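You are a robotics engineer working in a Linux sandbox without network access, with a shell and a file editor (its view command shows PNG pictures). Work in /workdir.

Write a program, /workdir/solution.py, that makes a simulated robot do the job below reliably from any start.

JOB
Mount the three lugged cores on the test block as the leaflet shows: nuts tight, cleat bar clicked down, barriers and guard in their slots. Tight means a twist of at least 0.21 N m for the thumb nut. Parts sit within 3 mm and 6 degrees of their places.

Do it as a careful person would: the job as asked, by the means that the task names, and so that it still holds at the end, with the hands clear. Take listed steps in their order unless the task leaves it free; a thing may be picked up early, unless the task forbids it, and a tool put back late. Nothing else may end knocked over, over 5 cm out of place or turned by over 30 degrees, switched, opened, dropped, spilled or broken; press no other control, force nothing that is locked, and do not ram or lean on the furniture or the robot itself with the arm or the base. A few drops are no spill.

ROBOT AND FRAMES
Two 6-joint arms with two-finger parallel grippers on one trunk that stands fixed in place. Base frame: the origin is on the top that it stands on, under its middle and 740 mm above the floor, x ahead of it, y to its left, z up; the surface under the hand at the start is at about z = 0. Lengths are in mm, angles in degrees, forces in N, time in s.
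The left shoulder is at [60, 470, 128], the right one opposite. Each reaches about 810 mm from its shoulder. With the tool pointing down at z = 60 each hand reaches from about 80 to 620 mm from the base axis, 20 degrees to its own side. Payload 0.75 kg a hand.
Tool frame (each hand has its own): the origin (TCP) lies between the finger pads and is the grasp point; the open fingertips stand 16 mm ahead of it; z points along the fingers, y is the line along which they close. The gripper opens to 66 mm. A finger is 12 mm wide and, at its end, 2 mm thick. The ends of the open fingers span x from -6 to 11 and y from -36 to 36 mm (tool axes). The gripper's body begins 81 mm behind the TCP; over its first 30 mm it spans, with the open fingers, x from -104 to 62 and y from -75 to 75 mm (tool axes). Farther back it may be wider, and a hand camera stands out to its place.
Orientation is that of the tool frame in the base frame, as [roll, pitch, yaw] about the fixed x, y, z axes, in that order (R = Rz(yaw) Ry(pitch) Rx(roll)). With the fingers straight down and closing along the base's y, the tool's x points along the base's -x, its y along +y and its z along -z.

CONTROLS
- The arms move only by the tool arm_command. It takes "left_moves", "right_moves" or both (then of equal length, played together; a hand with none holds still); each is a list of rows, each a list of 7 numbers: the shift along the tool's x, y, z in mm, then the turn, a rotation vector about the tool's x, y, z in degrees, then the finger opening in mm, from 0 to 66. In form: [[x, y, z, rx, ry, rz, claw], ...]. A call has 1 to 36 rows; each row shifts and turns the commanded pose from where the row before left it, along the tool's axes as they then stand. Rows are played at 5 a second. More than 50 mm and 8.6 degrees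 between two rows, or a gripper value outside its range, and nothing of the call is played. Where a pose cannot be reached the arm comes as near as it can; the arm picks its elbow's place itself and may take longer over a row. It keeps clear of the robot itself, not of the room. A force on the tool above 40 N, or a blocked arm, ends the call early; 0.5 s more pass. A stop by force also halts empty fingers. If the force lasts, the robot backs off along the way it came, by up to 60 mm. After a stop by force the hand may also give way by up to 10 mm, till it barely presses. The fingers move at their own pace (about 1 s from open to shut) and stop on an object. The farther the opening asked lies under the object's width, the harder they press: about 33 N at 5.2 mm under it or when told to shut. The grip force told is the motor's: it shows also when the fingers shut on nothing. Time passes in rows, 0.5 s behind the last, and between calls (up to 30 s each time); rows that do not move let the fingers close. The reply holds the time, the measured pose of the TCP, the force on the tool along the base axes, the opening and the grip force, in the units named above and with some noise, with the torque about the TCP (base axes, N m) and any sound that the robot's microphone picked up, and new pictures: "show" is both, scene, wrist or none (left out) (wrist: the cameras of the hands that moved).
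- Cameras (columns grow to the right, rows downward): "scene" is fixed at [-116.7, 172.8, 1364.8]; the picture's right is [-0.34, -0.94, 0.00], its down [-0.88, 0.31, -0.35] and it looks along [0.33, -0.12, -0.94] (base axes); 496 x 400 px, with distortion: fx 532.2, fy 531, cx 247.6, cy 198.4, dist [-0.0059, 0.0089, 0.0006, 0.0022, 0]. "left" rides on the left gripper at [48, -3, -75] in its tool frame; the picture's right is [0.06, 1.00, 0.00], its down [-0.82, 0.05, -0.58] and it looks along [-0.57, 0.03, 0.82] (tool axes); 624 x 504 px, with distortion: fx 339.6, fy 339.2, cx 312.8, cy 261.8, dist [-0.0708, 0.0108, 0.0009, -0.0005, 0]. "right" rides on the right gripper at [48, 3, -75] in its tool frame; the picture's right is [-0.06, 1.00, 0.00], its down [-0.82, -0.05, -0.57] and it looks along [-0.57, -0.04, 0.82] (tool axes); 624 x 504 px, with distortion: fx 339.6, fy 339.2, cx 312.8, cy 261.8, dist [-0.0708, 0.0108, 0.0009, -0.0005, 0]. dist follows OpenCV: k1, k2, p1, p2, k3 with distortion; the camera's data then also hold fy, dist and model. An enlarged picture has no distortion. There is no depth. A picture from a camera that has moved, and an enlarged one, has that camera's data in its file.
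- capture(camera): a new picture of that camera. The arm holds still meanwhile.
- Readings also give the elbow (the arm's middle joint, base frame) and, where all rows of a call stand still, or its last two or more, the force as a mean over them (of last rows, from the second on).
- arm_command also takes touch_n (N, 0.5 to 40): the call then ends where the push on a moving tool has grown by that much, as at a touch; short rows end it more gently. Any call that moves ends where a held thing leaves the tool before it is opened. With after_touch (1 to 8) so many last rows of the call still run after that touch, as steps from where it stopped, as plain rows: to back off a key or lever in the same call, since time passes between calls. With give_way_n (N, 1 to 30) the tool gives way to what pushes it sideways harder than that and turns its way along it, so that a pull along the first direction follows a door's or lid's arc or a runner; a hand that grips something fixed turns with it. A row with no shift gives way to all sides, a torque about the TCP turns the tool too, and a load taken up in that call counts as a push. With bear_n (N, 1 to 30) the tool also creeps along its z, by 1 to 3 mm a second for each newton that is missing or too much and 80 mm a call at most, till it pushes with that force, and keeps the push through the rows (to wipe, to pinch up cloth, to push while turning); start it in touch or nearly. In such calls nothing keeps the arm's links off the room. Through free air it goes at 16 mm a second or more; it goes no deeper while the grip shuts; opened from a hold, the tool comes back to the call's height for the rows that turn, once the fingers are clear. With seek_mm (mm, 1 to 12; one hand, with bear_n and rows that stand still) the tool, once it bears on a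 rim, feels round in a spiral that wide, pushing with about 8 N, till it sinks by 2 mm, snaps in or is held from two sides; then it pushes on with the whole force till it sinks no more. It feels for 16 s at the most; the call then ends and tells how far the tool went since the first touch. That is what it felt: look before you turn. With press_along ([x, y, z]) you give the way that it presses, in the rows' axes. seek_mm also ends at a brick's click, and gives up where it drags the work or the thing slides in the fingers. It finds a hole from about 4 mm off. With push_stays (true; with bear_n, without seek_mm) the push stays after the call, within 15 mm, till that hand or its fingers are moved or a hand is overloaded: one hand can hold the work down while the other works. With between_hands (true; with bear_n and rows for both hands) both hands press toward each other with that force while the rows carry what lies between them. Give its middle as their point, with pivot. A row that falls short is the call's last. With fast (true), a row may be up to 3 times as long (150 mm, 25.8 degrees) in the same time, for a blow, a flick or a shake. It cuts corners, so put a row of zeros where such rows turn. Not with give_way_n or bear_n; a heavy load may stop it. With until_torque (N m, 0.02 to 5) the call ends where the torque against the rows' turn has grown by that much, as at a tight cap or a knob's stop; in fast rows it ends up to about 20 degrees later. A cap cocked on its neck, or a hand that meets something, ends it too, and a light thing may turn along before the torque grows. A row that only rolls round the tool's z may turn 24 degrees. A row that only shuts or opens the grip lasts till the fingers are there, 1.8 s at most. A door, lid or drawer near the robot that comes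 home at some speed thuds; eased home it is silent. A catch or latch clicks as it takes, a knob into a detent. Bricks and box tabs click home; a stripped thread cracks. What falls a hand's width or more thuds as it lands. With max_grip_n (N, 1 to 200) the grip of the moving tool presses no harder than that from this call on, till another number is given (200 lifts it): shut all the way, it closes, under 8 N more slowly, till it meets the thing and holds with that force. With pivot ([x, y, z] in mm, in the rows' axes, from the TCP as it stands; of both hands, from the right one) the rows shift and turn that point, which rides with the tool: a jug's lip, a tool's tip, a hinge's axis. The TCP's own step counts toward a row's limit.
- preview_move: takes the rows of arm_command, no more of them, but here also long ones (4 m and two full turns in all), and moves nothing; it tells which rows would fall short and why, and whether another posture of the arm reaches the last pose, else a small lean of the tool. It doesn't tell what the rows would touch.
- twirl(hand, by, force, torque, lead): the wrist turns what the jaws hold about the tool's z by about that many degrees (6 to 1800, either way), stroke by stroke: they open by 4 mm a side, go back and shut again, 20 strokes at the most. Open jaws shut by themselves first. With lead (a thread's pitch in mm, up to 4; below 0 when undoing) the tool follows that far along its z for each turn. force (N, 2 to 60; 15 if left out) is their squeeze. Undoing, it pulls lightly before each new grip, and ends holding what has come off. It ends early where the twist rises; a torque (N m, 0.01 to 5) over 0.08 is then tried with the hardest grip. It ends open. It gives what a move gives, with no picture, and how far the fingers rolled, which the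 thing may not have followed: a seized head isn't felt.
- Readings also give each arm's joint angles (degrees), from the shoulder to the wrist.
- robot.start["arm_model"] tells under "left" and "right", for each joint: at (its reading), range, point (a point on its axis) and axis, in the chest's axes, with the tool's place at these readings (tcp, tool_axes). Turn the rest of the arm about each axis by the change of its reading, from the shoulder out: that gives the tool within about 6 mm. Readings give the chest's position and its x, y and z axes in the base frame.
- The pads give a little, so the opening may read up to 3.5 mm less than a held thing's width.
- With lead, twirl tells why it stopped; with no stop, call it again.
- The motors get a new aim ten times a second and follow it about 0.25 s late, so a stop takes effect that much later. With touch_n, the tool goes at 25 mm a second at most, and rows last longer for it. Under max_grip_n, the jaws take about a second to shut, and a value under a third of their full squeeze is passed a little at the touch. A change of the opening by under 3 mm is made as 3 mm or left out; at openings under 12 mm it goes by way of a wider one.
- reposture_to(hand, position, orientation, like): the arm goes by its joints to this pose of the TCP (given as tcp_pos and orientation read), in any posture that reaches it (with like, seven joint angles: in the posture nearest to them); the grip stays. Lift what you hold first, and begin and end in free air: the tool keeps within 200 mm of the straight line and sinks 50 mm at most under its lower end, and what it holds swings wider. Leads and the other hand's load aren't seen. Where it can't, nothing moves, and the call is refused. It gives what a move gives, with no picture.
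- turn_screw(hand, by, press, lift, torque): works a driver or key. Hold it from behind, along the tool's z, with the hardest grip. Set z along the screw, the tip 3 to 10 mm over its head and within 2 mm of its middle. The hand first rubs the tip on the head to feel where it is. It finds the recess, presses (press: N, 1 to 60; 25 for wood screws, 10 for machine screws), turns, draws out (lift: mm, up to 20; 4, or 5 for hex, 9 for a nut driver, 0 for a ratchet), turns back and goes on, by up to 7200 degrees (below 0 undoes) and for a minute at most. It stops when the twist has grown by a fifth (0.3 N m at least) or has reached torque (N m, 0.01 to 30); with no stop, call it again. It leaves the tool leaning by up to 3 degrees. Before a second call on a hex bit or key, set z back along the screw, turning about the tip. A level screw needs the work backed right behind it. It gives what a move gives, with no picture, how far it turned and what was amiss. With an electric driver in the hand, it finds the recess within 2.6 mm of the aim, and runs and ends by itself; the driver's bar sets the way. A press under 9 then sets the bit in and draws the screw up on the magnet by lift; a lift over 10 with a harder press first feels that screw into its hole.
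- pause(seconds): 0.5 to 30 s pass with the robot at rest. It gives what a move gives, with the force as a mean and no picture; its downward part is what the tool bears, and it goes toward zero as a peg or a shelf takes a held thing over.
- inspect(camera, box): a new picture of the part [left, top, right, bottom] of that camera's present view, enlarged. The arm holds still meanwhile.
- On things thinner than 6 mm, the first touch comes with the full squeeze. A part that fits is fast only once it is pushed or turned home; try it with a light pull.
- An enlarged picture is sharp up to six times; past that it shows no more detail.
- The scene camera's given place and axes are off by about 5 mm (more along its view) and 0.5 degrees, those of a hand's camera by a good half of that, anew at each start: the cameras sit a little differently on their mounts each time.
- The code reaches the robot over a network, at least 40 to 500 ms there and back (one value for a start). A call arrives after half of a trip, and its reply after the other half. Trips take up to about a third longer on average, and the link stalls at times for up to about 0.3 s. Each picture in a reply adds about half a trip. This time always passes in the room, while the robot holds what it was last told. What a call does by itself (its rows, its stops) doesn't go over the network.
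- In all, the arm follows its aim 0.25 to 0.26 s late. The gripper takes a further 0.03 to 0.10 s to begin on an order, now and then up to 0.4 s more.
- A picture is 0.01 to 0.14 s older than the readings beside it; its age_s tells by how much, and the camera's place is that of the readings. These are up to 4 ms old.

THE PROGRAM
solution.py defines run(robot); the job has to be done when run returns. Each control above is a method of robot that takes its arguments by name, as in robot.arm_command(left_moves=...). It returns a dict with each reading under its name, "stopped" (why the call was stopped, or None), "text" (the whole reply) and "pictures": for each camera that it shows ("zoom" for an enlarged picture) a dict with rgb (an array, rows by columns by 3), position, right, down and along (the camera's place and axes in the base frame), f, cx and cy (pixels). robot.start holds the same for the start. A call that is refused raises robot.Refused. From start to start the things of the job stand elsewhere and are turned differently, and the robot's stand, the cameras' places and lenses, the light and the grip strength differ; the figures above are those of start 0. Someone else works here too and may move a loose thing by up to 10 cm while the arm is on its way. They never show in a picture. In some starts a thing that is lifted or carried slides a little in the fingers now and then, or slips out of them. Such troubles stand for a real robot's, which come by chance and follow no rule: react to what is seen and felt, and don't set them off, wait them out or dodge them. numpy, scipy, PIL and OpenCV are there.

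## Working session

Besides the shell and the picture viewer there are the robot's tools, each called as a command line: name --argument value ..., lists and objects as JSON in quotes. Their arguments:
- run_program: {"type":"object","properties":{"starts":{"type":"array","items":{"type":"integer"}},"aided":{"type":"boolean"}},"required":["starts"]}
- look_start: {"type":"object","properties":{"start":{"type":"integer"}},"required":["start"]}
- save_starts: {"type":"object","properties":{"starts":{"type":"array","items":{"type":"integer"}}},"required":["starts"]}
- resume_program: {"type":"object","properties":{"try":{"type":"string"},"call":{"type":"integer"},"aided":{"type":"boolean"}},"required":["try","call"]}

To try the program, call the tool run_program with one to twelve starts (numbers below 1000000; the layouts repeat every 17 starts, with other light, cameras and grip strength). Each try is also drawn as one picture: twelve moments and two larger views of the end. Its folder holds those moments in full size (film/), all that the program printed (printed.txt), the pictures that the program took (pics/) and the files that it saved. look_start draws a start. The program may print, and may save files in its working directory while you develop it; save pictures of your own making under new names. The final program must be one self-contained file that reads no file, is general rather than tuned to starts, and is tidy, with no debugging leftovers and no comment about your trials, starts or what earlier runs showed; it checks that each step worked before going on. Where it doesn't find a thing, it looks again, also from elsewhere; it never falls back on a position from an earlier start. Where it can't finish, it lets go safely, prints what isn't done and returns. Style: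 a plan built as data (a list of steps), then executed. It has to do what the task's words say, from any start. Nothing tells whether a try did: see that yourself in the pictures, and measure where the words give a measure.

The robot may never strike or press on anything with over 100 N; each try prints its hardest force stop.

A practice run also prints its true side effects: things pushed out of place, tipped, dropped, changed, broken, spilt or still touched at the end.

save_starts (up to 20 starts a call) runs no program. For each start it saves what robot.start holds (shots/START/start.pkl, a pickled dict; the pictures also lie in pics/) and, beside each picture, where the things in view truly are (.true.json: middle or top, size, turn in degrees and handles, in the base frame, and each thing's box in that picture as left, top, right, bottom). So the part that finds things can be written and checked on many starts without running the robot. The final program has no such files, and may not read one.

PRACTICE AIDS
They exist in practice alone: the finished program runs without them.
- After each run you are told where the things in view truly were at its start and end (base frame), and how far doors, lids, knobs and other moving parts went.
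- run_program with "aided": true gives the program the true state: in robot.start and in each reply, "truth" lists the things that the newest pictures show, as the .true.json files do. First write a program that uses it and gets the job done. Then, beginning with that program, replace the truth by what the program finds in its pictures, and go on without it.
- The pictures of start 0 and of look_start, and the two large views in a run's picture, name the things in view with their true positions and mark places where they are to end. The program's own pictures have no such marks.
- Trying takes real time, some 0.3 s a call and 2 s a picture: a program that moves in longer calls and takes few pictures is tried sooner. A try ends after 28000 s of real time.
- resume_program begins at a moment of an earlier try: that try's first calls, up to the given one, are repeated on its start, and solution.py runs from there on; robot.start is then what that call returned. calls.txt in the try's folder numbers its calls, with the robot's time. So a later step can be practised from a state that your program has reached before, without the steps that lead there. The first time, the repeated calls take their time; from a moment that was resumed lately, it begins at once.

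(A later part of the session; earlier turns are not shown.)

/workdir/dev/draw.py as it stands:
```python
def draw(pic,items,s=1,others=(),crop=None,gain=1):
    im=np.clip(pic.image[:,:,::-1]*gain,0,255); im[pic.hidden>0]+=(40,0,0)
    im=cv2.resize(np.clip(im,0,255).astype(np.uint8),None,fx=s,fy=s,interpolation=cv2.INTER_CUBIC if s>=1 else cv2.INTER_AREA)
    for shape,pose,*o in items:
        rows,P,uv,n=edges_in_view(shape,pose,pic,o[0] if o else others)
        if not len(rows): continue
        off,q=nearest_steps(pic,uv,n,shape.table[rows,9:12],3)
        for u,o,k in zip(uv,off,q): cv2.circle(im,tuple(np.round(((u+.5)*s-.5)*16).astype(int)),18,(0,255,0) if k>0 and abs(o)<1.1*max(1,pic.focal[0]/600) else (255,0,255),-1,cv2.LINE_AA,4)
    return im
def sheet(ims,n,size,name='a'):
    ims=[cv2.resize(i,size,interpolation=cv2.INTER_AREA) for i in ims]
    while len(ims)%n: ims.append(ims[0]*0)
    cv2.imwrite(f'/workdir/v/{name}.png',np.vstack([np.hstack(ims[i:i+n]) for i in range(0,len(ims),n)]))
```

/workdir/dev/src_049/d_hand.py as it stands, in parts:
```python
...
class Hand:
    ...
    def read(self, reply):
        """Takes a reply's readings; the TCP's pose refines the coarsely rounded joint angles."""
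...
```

View /workdir/v/a.png

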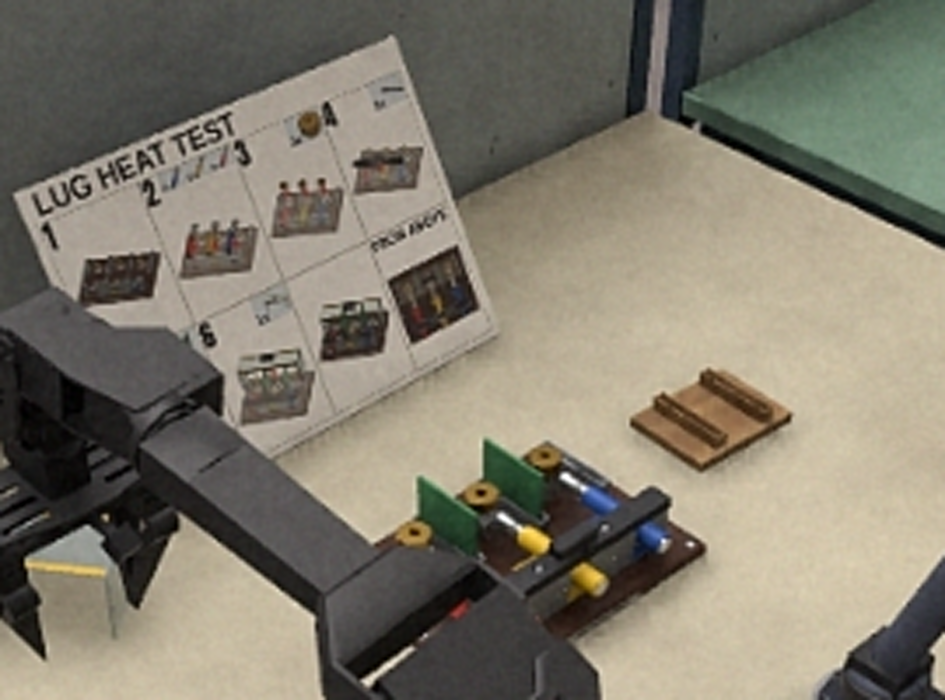

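```bash
cd /workdir; cp solution.py dev/solution_050.py; rm -rf dev/src_050; cp -r src dev/src_050; rm -rf runs/0[0-2]*/pics runs/03[0-5]*/pics; cat > solution.py <<'EOF'
exec(open('/workdir/dev/harness.py').read())
exec(open('/workdir/dev/slips.py').read()); SPAN[0]=(5,36)
EOF
```

```text
(no output)
```

run_program --starts '[204,205,206,207,208,209]' --aided true

```text
start 204: the program ran to its end; ended at 2350 s after 942 calls; force stops 0; side effects: none; picture: runs/051_start204/film.png
truly, at the start (base frame, mm): lugged core middle [351.0, 230.0, 9.0], turned -73.0 degrees; lugged core middle [132.0, 240.0, 9.0], turned -168.0 degrees; lugged core middle [364.0, 359.0, 9.0], turned -110.0 degrees; phase barrier middle [362.0, -231.0, 42.0], turned -66.0 degrees; phase barrier middle [387.0, -285.0, 42.0], turned -66.0 degrees; terminal guard middle [326.0, 19.0, 47.0], turned -170.0 degrees; thumb nut middle [470.0, -98.0, 9.0], turned -129.0 degrees; thumb nut middle [316.0, -426.0, 9.0], turned -156.0 degrees; thumb nut middle [130.0, -335.0, 9.0], turned -39.0 degrees; cleat bar middle [480.0, -241.0, 12.0], turned 83.0 degrees; slotted plywood holder middle [374.0, -258.0, 13.0], turned -66.0 degrees; leaflet middle [674.0, 36.0, 133.0], turned -90.0 degrees
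truly, at the end (base frame, mm): lugged core middle [308.0, -1.0, 41.0], turned -90.0 degrees; lugged core middle [308.0, -75.0, 41.0], turned -90.0 degrees; lugged core middle [308.0, 75.0, 41.0], turned -90.0 degrees; phase barrier middle [369.0, 37.0, 42.0], turned 90.0 degrees; phase barrier middle [371.0, -37.0, 42.0], turned -90.0 degrees; terminal guard middle [371.0, 1.0, 59.0], turned -90.0 degrees; thumb nut middle [370.0, 75.0, 45.0], turned -105.0 degrees; thumb nut middle [370.0, -75.0, 45.0], turned 105.0 degrees; thumb nut middle [370.0, 0.0, 45.0], turned -64.0 degrees; cleat bar middle [265.0, 0.0, 63.0], turned -90.0 degrees; slotted plywood holder middle [374.0, -258.0, 13.0], turned -66.0 degrees

start 205: the program ran to its end; ended at 4461 s after 1894 calls; force stops 5, the hardest at 40 N; side effects: none; picture: runs/051_start205/film.png
truly, at the start (base frame, mm): lugged core middle [102.0, 179.0, 9.0], turned -82.0 degrees; lugged core middle [292.0, 276.0, 9.0], turned -86.0 degrees; lugged core middle [121.0, 293.0, 9.0], turned -63.0 degrees; phase barrier middle [278.0, -183.0, 42.0], turned -88.0 degrees; phase barrier middle [279.0, -243.0, 42.0], turned -88.0 degrees; terminal guard middle [423.0, 463.0, 47.0], turned 59.0 degrees; thumb nut middle [467.0, 117.0, 9.0], turned -100.0 degrees; thumb nut middle [427.0, -89.0, 9.0], turned 95.0 degrees; thumb nut middle [201.0, -169.0, 9.0], turned 95.0 degrees; cleat bar middle [461.0, -264.0, 12.0], turned 173.0 degrees; slotted plywood holder middle [278.0, -213.0, 13.0], turned -88.0 degrees; leaflet middle [620.0, 109.0, 133.0], turned -89.0 degrees
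truly, at the end (base frame, mm): lugged core middle [258.0, 51.0, 41.0], turned -90.0 degrees; lugged core middle [258.0, -25.0, 41.0], turned -90.0 degrees; lugged core middle [258.0, 125.0, 41.0], turned -90.0 degrees; phase barrier middle [321.0, 88.0, 42.0], turned 90.0 degrees; phase barrier middle [320.0, 12.0, 42.0], turned -90.0 degrees; terminal guard middle [320.0, 49.0, 59.0], turned 90.0 degrees; thumb nut middle [320.0, 125.0, 45.0], turned -95.0 degrees; thumb nut middle [320.0, 50.0, 45.0], turned -98.0 degrees; thumb nut middle [320.0, -25.0, 45.0], turned 81.0 degrees; cleat bar middle [215.0, 50.0, 63.0], turned -90.0 degrees; slotted plywood holder middle [277.0, -212.0, 13.0], turned -88.0 degrees

start 206: the program ran to its end; ended at 3191 s after 1310 calls; force stops 0; side effects: none; picture: runs/051_start206/film.png
truly, at the start (base frame, mm): lugged core middle [127.0, 154.0, 9.0], turned -88.0 degrees; lugged core middle [375.0, 256.0, 9.0], turned -90.0 degrees; lugged core middle [330.0, 444.0, 9.0], turned -110.0 degrees; phase barrier middle [346.0, -190.0, 42.0], turned -92.0 degrees; phase barrier middle [343.0, -250.0, 42.0], turned -92.0 degrees; terminal guard middle [588.0, 395.0, 47.0], turned -141.0 degrees; thumb nut middle [315.0, -120.0, 9.0], turned 155.0 degrees; thumb nut middle [302.0, -317.0, 9.0], turned -147.0 degrees; thumb nut middle [230.0, -318.0, 9.0], turned 112.0 degrees; cleat bar middle [444.0, -233.0, 12.0], turned 94.0 degrees; slotted plywood holder middle [345.0, -220.0, 13.0], turned -92.0 degrees; leaflet middle [670.0, 36.0, 133.0], turned -89.0 degrees
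truly, at the end (base frame, mm): lugged core middle [307.0, 51.0, 41.0], turned -90.0 degrees; lugged core middle [307.0, -25.0, 41.0], turned -91.0 degrees; lugged core middle [307.0, 126.0, 41.0], turned -90.0 degrees; phase barrier middle [371.0, 88.0, 42.0], turned 90.0 degrees; phase barrier middle [370.0, 13.0, 42.0], turned 90.0 degrees; terminal guard middle [370.0, 49.0, 59.0], turned 90.0 degrees; thumb nut middle [370.0, 125.0, 45.0], turned -180.0 degrees; thumb nut middle [370.0, 50.0, 45.0], turned 120.0 degrees; thumb nut middle [370.0, -25.0, 45.0], turned 70.0 degrees; cleat bar middle [265.0, 50.0, 63.0], turned 90.0 degrees; slotted plywood holder middle [345.0, -219.0, 13.0], turned -92.0 degrees

start 207: the program ran to its end; ended at 537 s after 167 calls; force stops 0; side effects: none; picture: runs/051_start207/film.png
truly, at the start (base frame, mm): lugged core middle [388.0, -152.0, 9.0], turned -145.0 degrees; lugged core middle [235.0, -220.0, 9.0], turned 60.0 degrees; lugged core middle [226.0, -390.0, 9.0], turned -2.0 degrees; phase barrier middle [66.0, 258.0, 42.0], turned 87.0 degrees; phase barrier middle [70.0, 318.0, 42.0], turned 87.0 degrees; terminal guard middle [15.0, -216.0, 47.0], turned 92.0 degrees; thumb nut middle [320.0, -25.0, 9.0], turned -76.0 degrees; thumb nut middle [27.0, 117.0, 9.0], turned -46.0 degrees; thumb nut middle [354.0, 378.0, 9.0], turned -34.0 degrees; cleat bar middle [420.0, 206.0, 12.0], turned -91.0 degrees; slotted plywood holder middle [68.0, 288.0, 13.0], turned 87.0 degrees
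truly, at the end (base frame, mm): lugged core middle [388.0, -152.0, 9.0], turned -145.0 degrees; lugged core middle [235.0, -220.0, 9.0], turned 60.0 degrees; lugged core middle [156.0, -377.0, 10.0], turned -162.0 degrees; phase barrier middle [66.0, 258.0, 42.0], turned 87.0 degrees; phase barrier middle [70.0, 318.0, 42.0], turned 87.0 degrees; terminal guard middle [15.0, -216.0, 47.0], turned 92.0 degrees; thumb nut middle [320.0, -25.0, 9.0], turned -76.0 degrees; thumb nut middle [27.0, 117.0, 9.0], turned -46.0 degrees; thumb nut middle [354.0, 378.0, 9.0], turned -34.0 degrees; cleat bar middle [420.0, 206.0, 12.0], turned -91.0 degrees; slotted plywood holder middle [68.0, 288.0, 13.0], turned 87.0 degrees
Stopped: the red core wasn't found. Not done: red core on its stud; yellow core on its stud; blue core on its stud; thumb nut tight on the red core; thumb nut tight on the yellow core; thumb nut tight on the blue core; cleat bar clicked down; barrier between red and yellow; barrier between yellow and blue; guard in its slots.

start 208: the program ran to its end; ended at 2455 s after 951 calls; force stops 4, the hardest at 58 N; side effects: lug nut0 on the floor; picture: runs/051_start208/film.png
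truly, at the start (base frame, mm): lugged core middle [256.0, 338.0, 9.0], turned 23.0 degrees; lugged core middle [384.0, 333.0, 9.0], turned -174.0 degrees; lugged core middle [464.0, -25.0, 9.0], turned -7.0 degrees; phase barrier middle [315.0, -196.0, 42.0], turned -100.0 degrees; phase barrier middle [304.0, -255.0, 42.0], turned -100.0 degrees; terminal guard middle [464.0, 375.0, 47.0], turned 91.0 degrees; thumb nut middle [174.0, 6.0, 9.0], turned -63.0 degrees; thumb nut middle [203.0, -264.0, 9.0], turned -3.0 degrees; thumb nut middle [575.0, -252.0, 9.0], turned 14.0 degrees; cleat bar middle [443.0, -231.0, 12.0], turned -93.0 degrees; slotted plywood holder middle [309.0, -226.0, 13.0], turned -100.0 degrees; leaflet middle [639.0, 108.0, 133.0], turned -89.0 degrees
truly, at the end (base frame, mm): lugged core middle [308.0, 0.0, 41.0], turned -90.0 degrees; lugged core middle [308.0, -75.0, 41.0], turned -90.0 degrees; lugged core middle [308.0, 75.0, 41.0], turned -90.0 degrees; phase barrier middle [315.0, -196.0, 42.0], turned -100.0 degrees; phase barrier middle [304.0, -255.0, 42.0], turned -100.0 degrees; terminal guard middle [129.0, 282.0, 47.0], turned 180.0 degrees; thumb nut middle [370.0, 75.0, 45.0], turned 75.0 degrees; thumb nut middle [370.0, 0.0, 45.0], turned -39.0 degrees; cleat bar middle [443.0, -231.0, 12.0], turned -93.0 degrees; slotted plywood holder middle [309.0, -226.0, 13.0], turned -100.0 degrees
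Stopped: the thumb nut wasn't found. Not done: thumb nut tight on the blue core; cleat bar clicked down; barrier between red and yellow; barrier between yellow and blue; guard in its slots.

start 209: the program ran to its end; ended at 4415 s after 1740 calls; force stops 0; side effects: none; picture: runs/051_start209/film.png
truly, at the start (base frame, mm): lugged core middle [308.0, 343.0, 9.0], turned 93.0 degrees; lugged core middle [245.0, 414.0, 9.0], turned -87.0 degrees; lugged core middle [206.0, 521.0, 9.0], turned -28.0 degrees; phase barrier middle [258.0, -72.0, 42.0], turned -77.0 degrees; phase barrier middle [271.0, -130.0, 42.0], turned -77.0 degrees; terminal guard middle [465.0, 565.0, 47.0], turned -10.0 degrees; thumb nut middle [288.0, -206.0, 9.0], turned -70.0 degrees; thumb nut middle [106.0, -94.0, 9.0], turned 140.0 degrees; thumb nut middle [176.0, -145.0, 9.0], turned 93.0 degrees; cleat bar middle [449.0, 144.0, 12.0], turned 113.0 degrees; slotted plywood holder middle [264.0, -101.0, 13.0], turned -77.0 degrees; leaflet middle [634.0, 180.0, 133.0], turned -90.0 degrees
truly, at the end (base frame, mm): lugged core middle [258.0, 150.0, 41.0], turned -90.0 degrees; lugged core middle [258.0, 75.0, 41.0], turned -90.0 degrees; lugged core middle [258.0, 225.0, 41.0], turned -90.0 degrees; phase barrier middle [321.0, 188.0, 42.0], turned -90.0 degrees; phase barrier middle [321.0, 112.0, 42.0], turned 90.0 degrees; terminal guard middle [320.0, 150.0, 59.0], turned -90.0 degrees; thumb nut middle [320.0, 75.0, 45.0], turned 3.0 degrees; thumb nut middle [320.0, 225.0, 45.0], turned -22.0 degrees; thumb nut middle [320.0, 150.0, 45.0], turned 125.0 degrees; cleat bar middle [215.0, 150.0, 63.0], turned 90.0 degrees
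```

```bash
cd /workdir && cat solution.py | head -5 && diff -rq src dev/src_050 ; wc -l src/*.py && python3 dev/sm.py 051 600
```

```text
exec(open('/workdir/dev/harness.py').read())
exec(open('/workdir/dev/slips.py').read()); SPAN[0]=(5,36)
   170 src/a_geometry.py
   426 src/b_vision.py
   199 src/c_shapes.py
   241 src/d_hand.py
   179 src/e_parts.py
   144 src/f_ways.py
    38 src/g_calibration.py
   348 src/h_bench.py
   146 src/i_routes.py
   230 src/j_handling.py
    95 src/j_tighten.py
   139 src/k_job.py
  2355 total
051_start204 |red@28 R [68 heard: thud F [5.1, ] <69:the guard slipped out of the fingers> |red@70 L+ |yell@110 L [126 heard: thud F [-7.6,] <127:the yellow core slipped out of the fingers> |yell@128 L+ |blue@167 L [183 heard: thud F [-2.2,] <184:the blue core slipped out of the fingers> |blue@185 L+ |nut@227 R <247:the thumb nut slipped out of the fingers> |nut@248 R+ T |nut@359 R <379:the thumb nut slipped out of the fingers> |nut@380 R+ T |nut@492 R [512 heard: thud F [-8.0,] <513:the thumb nut slipped out of the fingers> |nut@514 R+ T |clea@623 R <643:the cleat bar slipped out of the fingers> |clea@644
051_start205 |red@30 L <122:the red core slipped out of the fingers> |red@123 Lr+ Lr+ L+ |yell@232 L <249:the yellow core slipped out of the fingers> |yell@250 Lr <280:the left arm has no clear way>+ |yell@291 Lr+ Lr- [STOP353]- [STOP361]- [STOP369]- [STOP379]- [STOP386]-+ <399:the yellow core doesn't go into its place> |yell@399 Lr+ Lr+ Lr+ L+ |blue@529 L <548:the blue core slipped out of the fingers> |blue@549 Lr+ Lr+ Lr+ Lr+ Lr+ Lr+ Lr+ Lr+ Lr+ <851:the blue core doesn't get to its place> |blue@851 Lr+ L+ |nut@916 L <938:the thumb nut slipped out of the fingers> |nut@938 T |nut@1022 R <1043:the thumb nu
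051_start206 |red@29 L <104:the red core slipped out of the fingers> |red@105 L+ |yell@144 L [160 heard: thud F [-5.4,] <161:the yellow core slipped out of the fingers> |yell@162 L+ |blue@205 L <220:the blue core slipped out of the fingers> |blue@221 L+ |nut@262 L <281:the thumb nut slipped out of the fingers> |nut@282 Lr+ L+ T |nut@427 R [447 heard: thud F [-8.4,] <448:the thumb nut slipped out of the fingers> |nut@449 Rr+ Rr+ R+ T |nut@634 R <653:the thumb nut slipped out of the fingers> |nut@654 R+ T |clea@769 R <784:the cleat bar slipped out of the fingers> |clea@785 R+ |barr@828 R <847:the barrier sli
051_start207 |red@29 R <73:the red core slipped out of the fingers> |red@74 <120:the red core wasn't found> |red@120 <166:the red core wasn't found>
051_start208 |red@30 L <79:the red core slipped out of the fingers> |red@80 Lr+ Lr [STOP132] <132:the fingers didn't close on the red core> |red@134 Lr [STOP153] <153:the fingers met something on the way to the > |red@154 Lr [STOP167] <167:the fingers met something on the way to the > |red@168 Lr [STOP182] <182:the fingers met something on the way to the > |red@183 Lr+ L+ |yell@253 L <266:the yellow core slipped out of the fingers> |yell@267 L+ |blue@316 L <330:the guard slipped out of the fingers> |blue@331 L+ L+ |nut@405 L [425 heard: thud F [3.7, ] [426 heard: thud F [3.5, ] <426:the thumb nut slipped o
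051_start209 |red@30 L <73:the red core slipped out of the fingers> |red@74 L+ |yell@114 L <130:the yellow core slipped out of the fingers> |yell@131 Lr+ Lr+ Lr+ Lr+ Lr+ Lr+ Lr+ Lr+ Lr+ <426:the yellow core doesn't get to its place> |yell@426 Lr+ Lr+ Lr+ Lr+ Lr+ L+ |blue@617 L <634:the blue core slipped out of the fingers> |blue@635 L+ |nut@675 L <697:the thumb nut slipped out of the fingers> |nut@697 Lr+ L+ T |nut@836 Rr <859:the thumb nut slipped out of the fingers> |nut@859 L+ T |nut@979 R <988:the thumb nut is no longer where it was> |nut@989 R <1014:the thumb nut slipped out of the fingers> |nut@1015 
```

```bash
cd /workdir && python3 dev/sm.py 051 4000 | grep 208; python3 dev/sm.py 051 4000 | grep 205; cat src/k_job.py
```

```text
051_start208 |red@30 L <79:the red core slipped out of the fingers> |red@80 Lr+ Lr [STOP132] <132:the fingers didn't close on the red core> |red@134 Lr [STOP153] <153:the fingers met something on the way to the > |red@154 Lr [STOP167] <167:the fingers met something on the way to the > |red@168 Lr [STOP182] <182:the fingers met something on the way to the > |red@183 Lr+ L+ |yell@253 L <266:the yellow core slipped out of the fingers> |yell@267 L+ |blue@316 L <330:the guard slipped out of the fingers> |blue@331 L+ L+ |nut@405 L [425 heard: thud F [3.7, ] [426 heard: thud F [3.5, ] <426:the thumb nut slipped out of the fingers> |nut@427 R+ T |nut@586 R <652:the thumb nut slipped out of the fingers> |nut@653 R+ T |nut@820 <878:the thumb nut wasn't found> |nut@878 <950:the thumb nut wasn't found>
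051_start205 |red@30 L <122:the red core slipped out of the fingers> |red@123 Lr+ Lr+ L+ |yell@232 L <249:the yellow core slipped out of the fingers> |yell@250 Lr <280:the left arm has no clear way>+ |yell@291 Lr+ Lr- [STOP353]- [STOP361]- [STOP369]- [STOP379]- [STOP386]-+ <399:the yellow core doesn't go into its place> |yell@399 Lr+ Lr+ Lr+ L+ |blue@529 L <548:the blue core slipped out of the fingers> |blue@549 Lr+ Lr+ Lr+ Lr+ Lr+ Lr+ Lr+ Lr+ Lr+ <851:the blue core doesn't get to its place> |blue@851 Lr+ L+ |nut@916 L <938:the thumb nut slipped out of the fingers> |nut@938 T |nut@1022 R <1043:the thumb nut slipped out of the fingers> |nut@1044 Lr+ Rr+ L+ T |nut@1235 R <1255:the thumb nut slipped out of the fingers> |nut@1256 R+ T |clea@1367 R [1386 heard: thud F [-8.2,] <1387:the cleat bar slipped out of the fingers> |clea@1388 Rr+ R+ |barr@1463 R <1484:the barrier slipped out of the fingers> |barr@1485 Rr+ Rr+ Lr+ L+ |barr@1634 R <1650:the barrier slipped out of the fingers> |barr@1651 R+ |guar@1700 L <1708:the guard is no longer where it was> |guar@1709 L <1738:the guard slipped out of the fingers> |guar@1739 Lr+ Lr--+ L+
051_start206 |red@29 L <104:the red core slipped out of the fingers> |red@105 L+ |yell@144 L [160 heard: thud F [-5.4,] <161:the yellow core slipped out of the fingers> |yell@162 L+ |blue@205 L <220:the blue core slipped out of the fingers> |blue@221 L+ |nut@262 L <281:the thumb nut slipped out of the fingers> |nut@282 Lr+ L+ T |nut@427 R [447 heard: thud F [-8.4,] <448:the thumb nut slipped out of the fingers> |nut@449 Rr+ Rr+ R+ T |nut@634 R <653:the thumb nut slipped out of the fingers> |nut@654 R+ T |clea@769 R <784:the cleat bar slipped out of the fingers> |clea@785 R+ |barr@828 R <847:the barrier slipped out of the fingers> |barr@848 Rr+ Rr+ Rr+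 Rr+ Rr+ Rr+ Rr+ Rr <1124:the fingers didn't close on the barrier> |barr@1126 L+ |barr@1174 R <1189:the barrier slipped out of the fingers> |barr@1190 R+ |guar@1240 L [1260 heard: thud F [1.3, ] <1261:the guard slipped out of the fingers> |guar@1262 L+
# ------------------------------------------------------------------------------------------ job

@dataclass(eq=False)
class Step:
    """One of the leaflet's steps: a kind of part and its place on the block.

    above: how far above that place it is let go. covers: earlier steps whose parts it shuts in.
    """
    name: str
    kind: Kind
    place: np.ndarray
    above: float = 0.0
    covers: tuple = ()


CORE_STEPS = {paint: Step(f"{paint} core on its stud", CORES[paint], shift(x, STUD_Y - LUG_HOLE, SEAT_Z))
              for paint, x in PHASES.items()}
NUT_STEPS = [Step(f"thumb nut tight on the {paint} core", NUT, shift(x, STUD_Y, SEAT_Z + LUG_THICKNESS),
                  above=THREAD_LENGTH, covers=(CORE_STEPS[paint],)) for paint, x in PHASES.items()]
BARRIER_STEPS = (Step("barrier between red and yellow", BARRIER, shift(-INNER_SLOT, STUD_Y, SLOT_FLOOR)),
                 Step("barrier between yellow and blue", BARRIER, shift(INNER_SLOT, STUD_Y, SLOT_FLOOR)))
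PLAN = [*CORE_STEPS.values(),
        *NUT_STEPS,
        Step("cleat bar clicked down", BAR, shift(0, SADDLE_Y, SADDLE_TOP)),
        *BARRIER_STEPS,
        Step("guard in its slots", GUARD, shift(0, STUD_Y, SLOT_FLOOR), covers=BARRIER_STEPS)]
ATTEMPTS = 10


def bring(bench, part, place, keep_clear=()):
    """Carries a part to a place, if need be by way of others; returns the hand that did so last."""
    for count in range(9):
        if part.fallen:
            leg = righting_leg(bench, part, keep_clear, as_it_fell=count == 0)
        else:
            leg = next_leg(bench, part, place, keep_clear)
        Carry(bench, part, leg).run()
        if leg.last:
            return leg.hand
        if part.fallen:
            bench.look_again(part)
            if part.pose is None:
                raise Trouble(f"the {part.kind.name} isn't where it was put down")
            if place is None or is_near(part, place):
                return None
    raise Trouble(f"the {part.kind.name} doesn't get to its place")


def make_room(bench, part):
    """Puts aside what stands over the block, or in the way of the fingers at the part."""
    for other in bench.movable():
        if other is not part and bench.is_over_block(other):
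            bring(bench, other, None)
    other = in_the_way_of(bench, part)
    if other:
        bring(bench, other, None, [(part.pose, part.kind.shape.bulk + [[-75], [75]])])


def is_near(part, place, above=0.0):
    """Whether a part needs no carrying; the bar does, as only its click tells that it is home."""
    height = np.clip((inverse(place) @ part.pose)[2, 3], 0, above)
    mm, degrees = misplacement(part.kind, part.pose, place @ shift(z=height))
    return part.kind is not BAR and mm < 2.5 and degrees < 5


def check(bench, hand, part, on_block):
    """Measures how a part sits on the block, with the hand that has just left it if there is one."""
    if hand:
        hand.grip(OPEN)
    picture = hand.look() if hand else bench.view(apply(part.pose, part.kind.middle))
    if picture is None:
        raise Trouble(f"neither hand can get a view of the {part.kind.name}", patience=2)
    block = bench.block_in(picture)
    fit = fit_shape(part.kind.shape, [picture], block @ inverse(bench.block) @ part.pose, sureness(1.2, 2),
                    (8, 5, 3, 2), bench.things(part))
    part.pose = not_below(bench.block @ inverse(block) @ fit.pose, bench.block @ on_block)
    mm, degrees = misplacement(part.kind, part.pose, bench.block @ on_block)
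    if fit.share < 0.45 or mm > 2.6 or degrees > 5:
        part.doubtful, part.mounted = True, ""
        raise Trouble(f"the {part.kind.name} doesn't sit in its place")


def mount(bench, step):
    """Takes a step from wherever things stand to its end, and checks the result."""
    bench.take_stock(step.kind)
    place = bench.block @ step.place
    parts = [part for part in bench.parts if part.kind is step.kind and part.pose is not None and not part.mounted]
    if not parts:
        raise Trouble(f"the {step.kind.name} wasn't found", patience=2)
    part, hand = min(parts, key=lambda part: gap(part.pose, place)[0]), None
    if not is_near(part, place, step.above):
        make_room(bench, part)
        if step.covers and bench.is_over_block(part):
            bring(bench, part, None)
        for earlier in step.covers:
            check(bench, None, mounted_by(bench, earlier), earlier.place)
        hand = bring(bench, part, place @ shift(z=step.above))
        if step.above:
            check(bench, hand, part, step.place @ shift(z=step.above))
    if step.kind is NUT:
        tightening = Tightening(bench, part, place)
        tightening.run()
        hand = tightening.hand
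    check(bench, hand, part, step.place)
    part.mounted, part.fallen = step.name, False


def mounted_by(bench, step):
    return next((part for part in bench.parts if part.mounted == step.name), None)


def steps_left(bench):
    return [step for step in PLAN if mounted_by(bench, step) is None]


def carry_out(bench):
    """Works at the first step that isn't done, until all are or one of them has had too much trouble."""
    troubles = {step: [] for step in PLAN}
    while left := steps_left(bench):
        try:
            if bench.block is None:
                bench.prepare()
            mount(bench, left[0])
        except Trouble as trouble:
            so_far = troubles[left[0]]
            so_far.append(str(trouble))
            if len(so_far) == ATTEMPTS or so_far.count(str(trouble)) == trouble.patience:
                raise


def run(robot):
    bench = Bench(robot)
    try:
        carry_out(bench)
    except (Trouble, robot.Refused) as trouble:
        print(f"Stopped: {trouble}. Not done: {'; '.join(step.name for step in steps_left(bench))}.")
    for hand in bench.hands:
        with contextlib.suppress(Trouble):
            bench.park(hand)
```

```bash
cd /workdir && cat src/j_handling.py src/i_routes.py
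```

```text
# ------------------------------------------------------------------------------------- handling

JUST_GRIPPED = sureness((0.8, 0.5, 0.6), (1.2, 2, 1.2))
SLID = sureness((10, 0.6, 10), (2, 25, 2))
FROM_ASIDE = sureness((2.5, 0.2, 2), (0.15, 6, 0.15))
NUDGES = (0, 0, 1.8, -1.8, 3.5, -3.5)
SLIDES = [shift(x, 0, z + 10) @ turn(1, pitch) @ shift(z=-10)
          for x, z, pitch in grid((-9, -4, 0, 4, 9), (0, 5), (-30, -18, -8, 0, 8, 18, 30))]


def misplacement(kind, pose, place):
    """By how many mm the part's middle, and by how many degrees the part, is off a place."""
    pose = kind.nearest_turn(pose, place)
    return np.linalg.norm(apply(pose, kind.middle) - apply(place, kind.middle)), gap(pose, place)[1]


def not_below(pose, place):
    """A part can't sink into what it stands on, whatever was measured."""
    return shift(z=max(place[2, 3] - pose[2, 3], 0)) @ pose


class Carry:
    """Takes a part along one leg of its route.

    The hand's own camera follows how the part sits in the fingers. Where that isn't enough, the
    other hand's camera measures the part against the block, and the difference is kept as a bias.
    """

    def __init__(self, bench, part, leg):
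        self.bench, self.part, self.kind = bench, part, part.kind
        self.leg, self.hand, self.grasp = leg, leg.hand, leg.grasp
        self.place = self.on_block = None
        self.bias, self.usual_share = np.eye(4), 1.0
        self.edge_on = self.kind is BARRIER and self.grasp.width < 6

    def run(self):
        try:
            self.pick_up()
            self.set_down(self.leg.drop.place)
        except Trouble:
            self.part.failed_holds.append((self.hand, self.grasp))
            self.put_back()
            raise
        finally:
            if self.part.pose is None and not self.hand.held:
                self.part.fallen, self.part.last_seen = True, self.hand.tool[:3, 3] * (1, 1, 0)
            self.let_go()

    @property
    def hold(self):
        return self.hand.held[1] @ self.bias

    @property
    def pose(self):
        return self.hand.tool @ self.hold

    @property
    def height(self):
        return self.hand.tool[2, 3] - self.tool_at(0)[2, 3]

    # Picking up

    def pick_up(self):
        hand, place, opening = self.hand, self.leg.pick.place, self.leg.pick.opening
        hand.opening = OPEN
        self.bench.travel(hand, shift(z=LIFT) @ place @ self.grasp.pose)
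        place = self.sight_part(place, (12, 8, 5, 3, 2))
        clear = self.height_with_room(place @ self.grasp.pose, opening)
        hand.glide(shift(z=clear + 8) @ place @ self.grasp.pose)
        place = self.sight_part(place, (6, 4, 3, 2))
        tool, hand.opening = place @ self.grasp.pose, opening
        hand.glide(shift(z=clear) @ tool, 5)
        hand.settle(shift(z=clear) @ tool, within=0.7, degrees=1.5)
        to_the_table = self.part.fallen and height_over_table(tool, opening) < 2
        if not hand.lower_to(tool[2, 3] - 1.5 * to_the_table):
            raise Trouble(f"the fingers met something on the way to the {self.kind.name}")
        hand.grip(0)
        if not -4.5 < hand.width - self.grasp.width < 2.5 or hand.width < 1.2:
            self.part.doubtful = True
            raise Trouble(f"the fingers didn't close on the {self.kind.name}")
        off = between(hand.tool, tool) * ((1, 0, 1, 0, 1, 0) if self.edge_on else (1, 0, 1, 1, 1, 1))
        hand.held, self.part.pose = (self.part, to_pose(off) @ inverse(self.grasp.pose)), None
        if not (hand.rise(self.kind.entry + 4, 4) and hand.rise(LIFT - self.kind.entry - 4)):
            raise Trouble(f"the {self.kind.name} didn't come up")
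        self.sight_hold(hand.look(), fresh=True)

    def height_with_room(self, tool, opening):
        """How far above a grasp the fingers have room to be lined up."""
        obstacles, boxes = self.bench.obstacles(), gripper_boxes(round(opening))
        heights = np.arange(self.kind.clear, LIFT - 8, 5)
        return next((z for z in heights if clearance(solids([(shift(z=z) @ tool, boxes)]), obstacles) > 7), heights[-1])

    def sight_part(self, place, reaches):
        """Where the part lies, as seen from just above; if it has moved, the route is given up."""
        part, kind = self.part, self.kind
        prior = seen_from(ON_TABLE, inverse(place) @ shift(*apply(place, kind.middle)))
        fit = fit_shape(kind.edges_at(place), [self.hand.look()], place, prior, reaches, self.bench.things(part))
        least_share = (0.65 if part.fallen or self.edge_on else 0.8) * kind.least_share
        if fit.share < least_share or max(misplacement(kind, fit.pose, place)) > 9:
            part.doubtful = True
            raise Trouble(f"the {kind.name} is no longer where it was")
        part.pose = grounded(kind, fit.pose) if part.fallen else fit.pose
        seen = kind.nearest_turn(part.pose, place)
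        return seen if tilt_of(seen) > 3 else level(*seen[:3, 3], yaw_of(seen))

    # Looking at what is held

    def fit_held(self, picture, guess, sure, reaches, usual_share=1.0):
        """Fits the part that is held; where it is met worse than usual, as if it had slid in the fingers."""
        hold, others = self.hold, self.bench.things(self.part)

        def fit_from(slide, sure, reaches):
            return fit_shape(self.kind.edges_at(guess), [picture], guess, seen_from(sure, inverse(hold)), reaches,
                             others, guess @ inverse(hold) @ slide @ hold)

        fit = fit_from(np.eye(4), sure, reaches)
        if fit.share < min(max(self.kind.least_share, 0.7), usual_share - 0.15):
            slid = max((fit_from(slide, SLID, (10, 6, 3, 2)) for slide in SLIDES), key=lambda fit: fit.merit)
            return slid if slid.share > np.clip(0.72, fit.share + 0.15, fit.share + 0.35) else fit
        return fit

    def sight_hold(self, picture, fresh=False):
        """Checks how the part sits in the fingers; once known, that changes only on clear evidence."""
        hand = self.hand
        if self.edge_on:
            return
        guess = hand.tool @ hand.held[1]
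        fit = self.fit_held(picture, guess, JUST_GRIPPED, (12, 8, 5, 3, 2) if fresh else (4, 3, 2), self.usual_share)
        if fresh:
            self.usual_share = fit.share
        if fit.share < 0.4 and not self.part.fallen:
            raise Trouble(f"the {self.kind.name} isn't in the fingers as it should be")
        if fit.share >= 0.4 and (fresh or fit.pixels_from(guess) > 0.8):
            hand.held = self.part, inverse(hand.tool) @ fit.pose

    def sight_both(self):
        """Measures the hold, and the place as this hand's camera sees it."""
        picture = self.hand.look()
        self.sight_hold(picture)
        if self.on_block is not None:
            self.place = self.bench.block_in(picture, (self.kind.shape, self.pose)) @ self.on_block

    def sight_from_aside(self):
        picture = self.bench.view_beside(self.hand, apply(self.pose, self.kind.middle))
        if picture is None:
            return
        guess = self.pose
        if self.on_block is not None:
            block = self.bench.block_in(picture, (self.kind.shape, guess))
            guess = block @ self.on_block @ inverse(self.place) @ guess
        fit = self.fit_held(picture, guess, FROM_ASIDE, (14, 10, 6, 4, 3, 2))
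        if self.kind.accepts(fit):
            self.bias = self.bias @ inverse(guess) @ fit.pose

    # Putting down

    def tool_at(self, height):
        """The tool's pose that has the part so high above its place."""
        return shift(z=height) @ self.place @ inverse(self.hold)

    def aim_at(self, place):
        on_block = inverse(self.bench.block) @ place
        self.place, self.on_block = place, on_block if np.all(abs(on_block[:2, 3]) < (130, 95)) else None

    def set_down(self, place):
        """Lowers the part into a place; where it misses a slot, it is tried a little to either side."""
        hand = self.hand
        self.aim_at(place)
        entry = self.kind.entry if self.kind.shape.heights(place)[0] > 9 or self.on_block is not None else 0
        slotted = entry > 0 and self.kind in (GUARD, BARRIER)
        self.bench.travel(hand, self.tool_at(LIFT))
        self.sight_both()
        for nudge in NUDGES:
            if slotted and nudge:
                self.aim_at(place @ shift(x=nudge))
            hand.glide(self.tool_at(entry + 16), 5)
            self.sight_both()
            if slotted and (self.edge_on or self.kind is GUARD):
                self.sight_from_aside()
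            if self.go_in(entry):
                return
            hand.back_off(entry + 22 - self.height)
        raise Trouble(f"the {self.kind.name} doesn't go into its place")

    def go_in(self, entry):
        """Lines the part up just above where it meets the block, and lowers it; tells if it is home."""
        hand = self.hand
        hand.glide(self.tool_at(entry + 7), 5)
        self.sight_both()
        if entry:
            hand.settle(self.tool_at(entry + 4.5), apply(self.hold, self.kind.lead), degrees=self.kind.yaw_play)
        if entry > 5:
            hand.sink(self.height - entry + 5)
            if self.height > entry - 2.5:
                hand.sink(3)
            if self.height > entry - 2:
                return False
        hand.lower_to(self.tool_at(-0.5)[2, 3])
        latches = self.kind is BAR and entry > 0
        if latches and (self.height > entry / 2 or not self.click_down()):
            return False
        self.sight_both()
        short = np.clip(self.height, -2, 3 if entry > 12 else 1.5)
        mm, degrees = misplacement(self.kind, shift(z=-short) @ self.pose, self.place)
        return latches or (mm < 2.5 and degrees < 4) or (not entry and mm < 10)

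    def click_down(self):
        """Presses ever harder, until the catches are heard to take, and eases off."""
        clicked = any("snap" in self.hand.press(newtons)["text"] for newtons in (18, 22, 26, 30, 30))
        return "snap" in self.hand.press(1)["text"] or clicked

    def put_back(self):
        """Brings a part that is still held to where it came from, or else down onto what is under it."""
        try:
            if self.hand.held:
                self.set_down(self.leg.pick.place)
        except Trouble:
            if self.hand.held:
                self.part.doubtful = True
                self.hand.rise(-self.pose[2, 3], 3, touch_n=12)

    def let_go(self):
        hand = self.hand
        if hand.held:
            self.part.pose, hand.held = not_below(self.pose, self.place), None
        if hand.opening == 0:
            hand.grip(min(self.leg.pick.opening, self.leg.drop.opening))
        hand.back_off()


# --------------------------------------------------------------------------------------- routes

RELAY_COST = 1.6


@dataclass
class Leg:
    """One carry of a part by one hand."""
    hand: Hand
    grasp: Grasp
    pick: Reach
    drop: Reach
    last: bool = True

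    @property
    def cost(self):
        return self.pick.cost + self.drop.cost


def resting(part):
    """The pose of a part; if it was measured as about flat on the table, put exactly so."""
    flat = abs(part.pose[2, 3]) < 4 and not part.fallen
    return level(*part.pose[:2, 3], 0, yaw_of(part.pose)) if flat else part.pose


def reaches_at(part, place, holds, obstacles):
    """For each hand and grasp that can get at the part at a place, how it does so."""
    rated = {(hand, grasp): best_reach(hand, part.kind, grasp, place, obstacles, LIFT) for hand, grasp in holds}
    for hold, reach in rated.items():
        reach.cost += (hold[1].cost + part.failed_holds.count(hold)) / 2
    return {hold: reach for hold, reach in rated.items() if reach.cost < np.inf}


def least_cost(reaches):
    return min((reach.cost for reach in reaches.values()), default=np.inf)


def likeliest(reaches, count=5):
    """The best few holds of each hand."""
    ranked = sorted(reaches, key=lambda hold: reaches[hold].cost)
    return [hold for i, hold in enumerate(ranked) if sum(other[0] is hold[0] for other in ranked[:i]) < count]


def cheapest(picks, drops):
    return min((Leg(*hold, picks[hold], drops[hold]) for hold in picks if hold in drops),
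               key=lambda leg: leg.cost, default=None)


def free_places(bench, part, obstacles, rest=np.eye(4)):
    """Costs and places for putting a part down for a while: a barrier on edge in a slot, all else on the table."""
    if part.kind is BARRIER and abs(rest[2, 0]) < 0.5:
        yaws = (0, 180) if rest[2, 2] < 0.5 else (0,)
        return [(0, slot @ turn(2, yaw) @ rest) for slot in bench.block_slots() for yaw in yaws
                if not bench.is_taken(slot, part if part.fallen else None, BARRIER)]
    bulk, places = part.kind.shape.outer_box, []
    yaws = np.arange(0, part.kind.period if rest[2, 2] > 0.99 else 360, 30)
    for x, y, yaw in grid(np.arange(130, 470, 40), np.arange(-520, 521, 40), yaws):
        place = level(x, y, 0, yaw) @ rest
        if np.all(abs(apply(place, corners_of(bulk))[..., :2]) < (485, 560)):
            room = clearance(solids([(place, bulk)]), obstacles, 90)
            if room > 12:
                crowded = ramp(room, 25 + 0.6 * bulk[..., 2].max() + 30 * part.fallen, 12)
                places.append((gap(place, part.pose)[0] / 1000 + 1.5 * crowded, place))
    return sorted(places, key=lambda item: item[0])


def holds_at(part, spots, holds, obstacles):
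    """The holds that will do at one of a few slots, or somewhere on the open table."""
    if len(spots) < 20:
        return {hold for _, spot in spots for hold in reaches_at(part, spot, holds, obstacles)}
    places = part.kind.turns(spots[0][1])
    return {(hand, grasp) for hand, grasp in holds
            if any(is_from_above(place @ grasp.pose, grasp.width + 8) for place in places)}


def righting_leg(bench, part, keep_clear, as_it_fell):
    """The carry that leaves a fallen part most nearly upright, at a place where it can be turned on.

    One that fell close to other things is first taken out by the surest hold.
    """
    obstacles, taken = bench.obstacles(part), bench.obstacles(part, also=[(bench.block, WORK_ROOM), *keep_clear])
    holds, better = list(itertools.product(bench.hands, part.kind.fallen.grasps)), []
    picks = reaches_at(part, part.pose, holds, obstacles)
    for reach in picks.values():
        reach.cost += 3 * (1 + reach.tool[2, 2])
    if as_it_fell and clearance(solids([(part.pose, part.kind.shape.outer_box)]), obstacles) < 12:
        picks = {hold: reach for hold, reach in picks.items() if reach.cost < least_cost(picks) + 0.8}
    for rest in part.kind.fallen.rests if picks else ():
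        spots = free_places(bench, part, taken, shift(z=2 * (0.1 < abs(rest[2, 2]) < 0.99)) @ rest)
        usable, legs = holds_at(part, spots, holds, obstacles), []
        firsts = likeliest({hold: picks[hold] for hold in picks if hold in usable}, 12)
        onward = next((usable & earlier for earlier in better if usable & earlier), ())
        for cost, spot in spots[:900] if firsts else ():
            leg = cheapest(picks, reaches_at(part, spot, firsts, obstacles))
            if leg and onward:
                cost += least_cost(reaches_at(part, spot, onward, obstacles))
            if leg and cost < np.inf:
                legs.append((cost + leg.cost, leg))
            if len(legs) == 25:
                break
        if legs:
            return replace(min(legs, key=lambda item: item[0])[1], last=False)
        better.append(usable)
    raise Trouble(f"neither hand can get at the fallen {part.kind.name}", patience=2)


def next_leg(bench, part, place, keep_clear):
    """The first carry on the best route to a place, or with no place given, to any free one."""
    obstacles, holds = bench.obstacles(part), list(itertools.product(bench.hands, part.kind.grasps))
    taken = bench.obstacles(part, also=[(bench.block, WORK_ROOM), *keep_clear])
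    picks = reaches_at(part, resting(part), holds, obstacles)
    drops = {} if place is None else reaches_at(part, place, [h for h in holds if h[1].cost < ROUGH], obstacles)
    best = cheapest(picks, drops)
    least, firsts, seconds = best.cost if best else np.inf, likeliest(picks), likeliest(drops)
    bound = sum(min((reach.cost + grasp.cost / 2 for (_, grasp), reach in reaches.items()), default=np.inf)
                for reaches in ([picks] if place is None else [picks, drops]))
    if least <= bound + RELAY_COST + 0.3:
        firsts = []
    for rest, spot in free_places(bench, part, taken) if firsts else ():
        rest += RELAY_COST
        if least <= bound + rest + 0.3:
            break
        if place is not None:
            second = cheapest(reaches_at(part, spot, seconds, obstacles), drops)
            rest += second.cost if second else np.inf
        first = cheapest(picks, reaches_at(part, spot, firsts, obstacles)) if rest < least else None
        if first and first.cost + rest < least:
            best, least, first.last = first, first.cost + rest, place is None
    if best is None:
        raise Trouble(f"neither hand can bring the {part.kind.name} there", patience=2)
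    return best


def in_the_way_of(bench, part):
    """A loose part that lies too close for the fingers to get at this one well, if there is any."""
    grasps, worth = (part.kind.fallen.grasps, 10) if part.fallen else (part.kind.grasps, RELAY_COST - 0.8)
    holds = list(itertools.product(bench.hands, grasps))

    def cost(*without):
        return least_cost(reaches_at(part, resting(part), holds, bench.obstacles(part, *without)))

    near = [other for other in bench.movable() if other is not part and gap(other.pose, part.pose)[0] < 230]
    costs = {None: cost()}
    if costs[None] > worth:
        costs.update({other: cost(other) + worth for other in near})
    return min(costs, key=costs.get)
```

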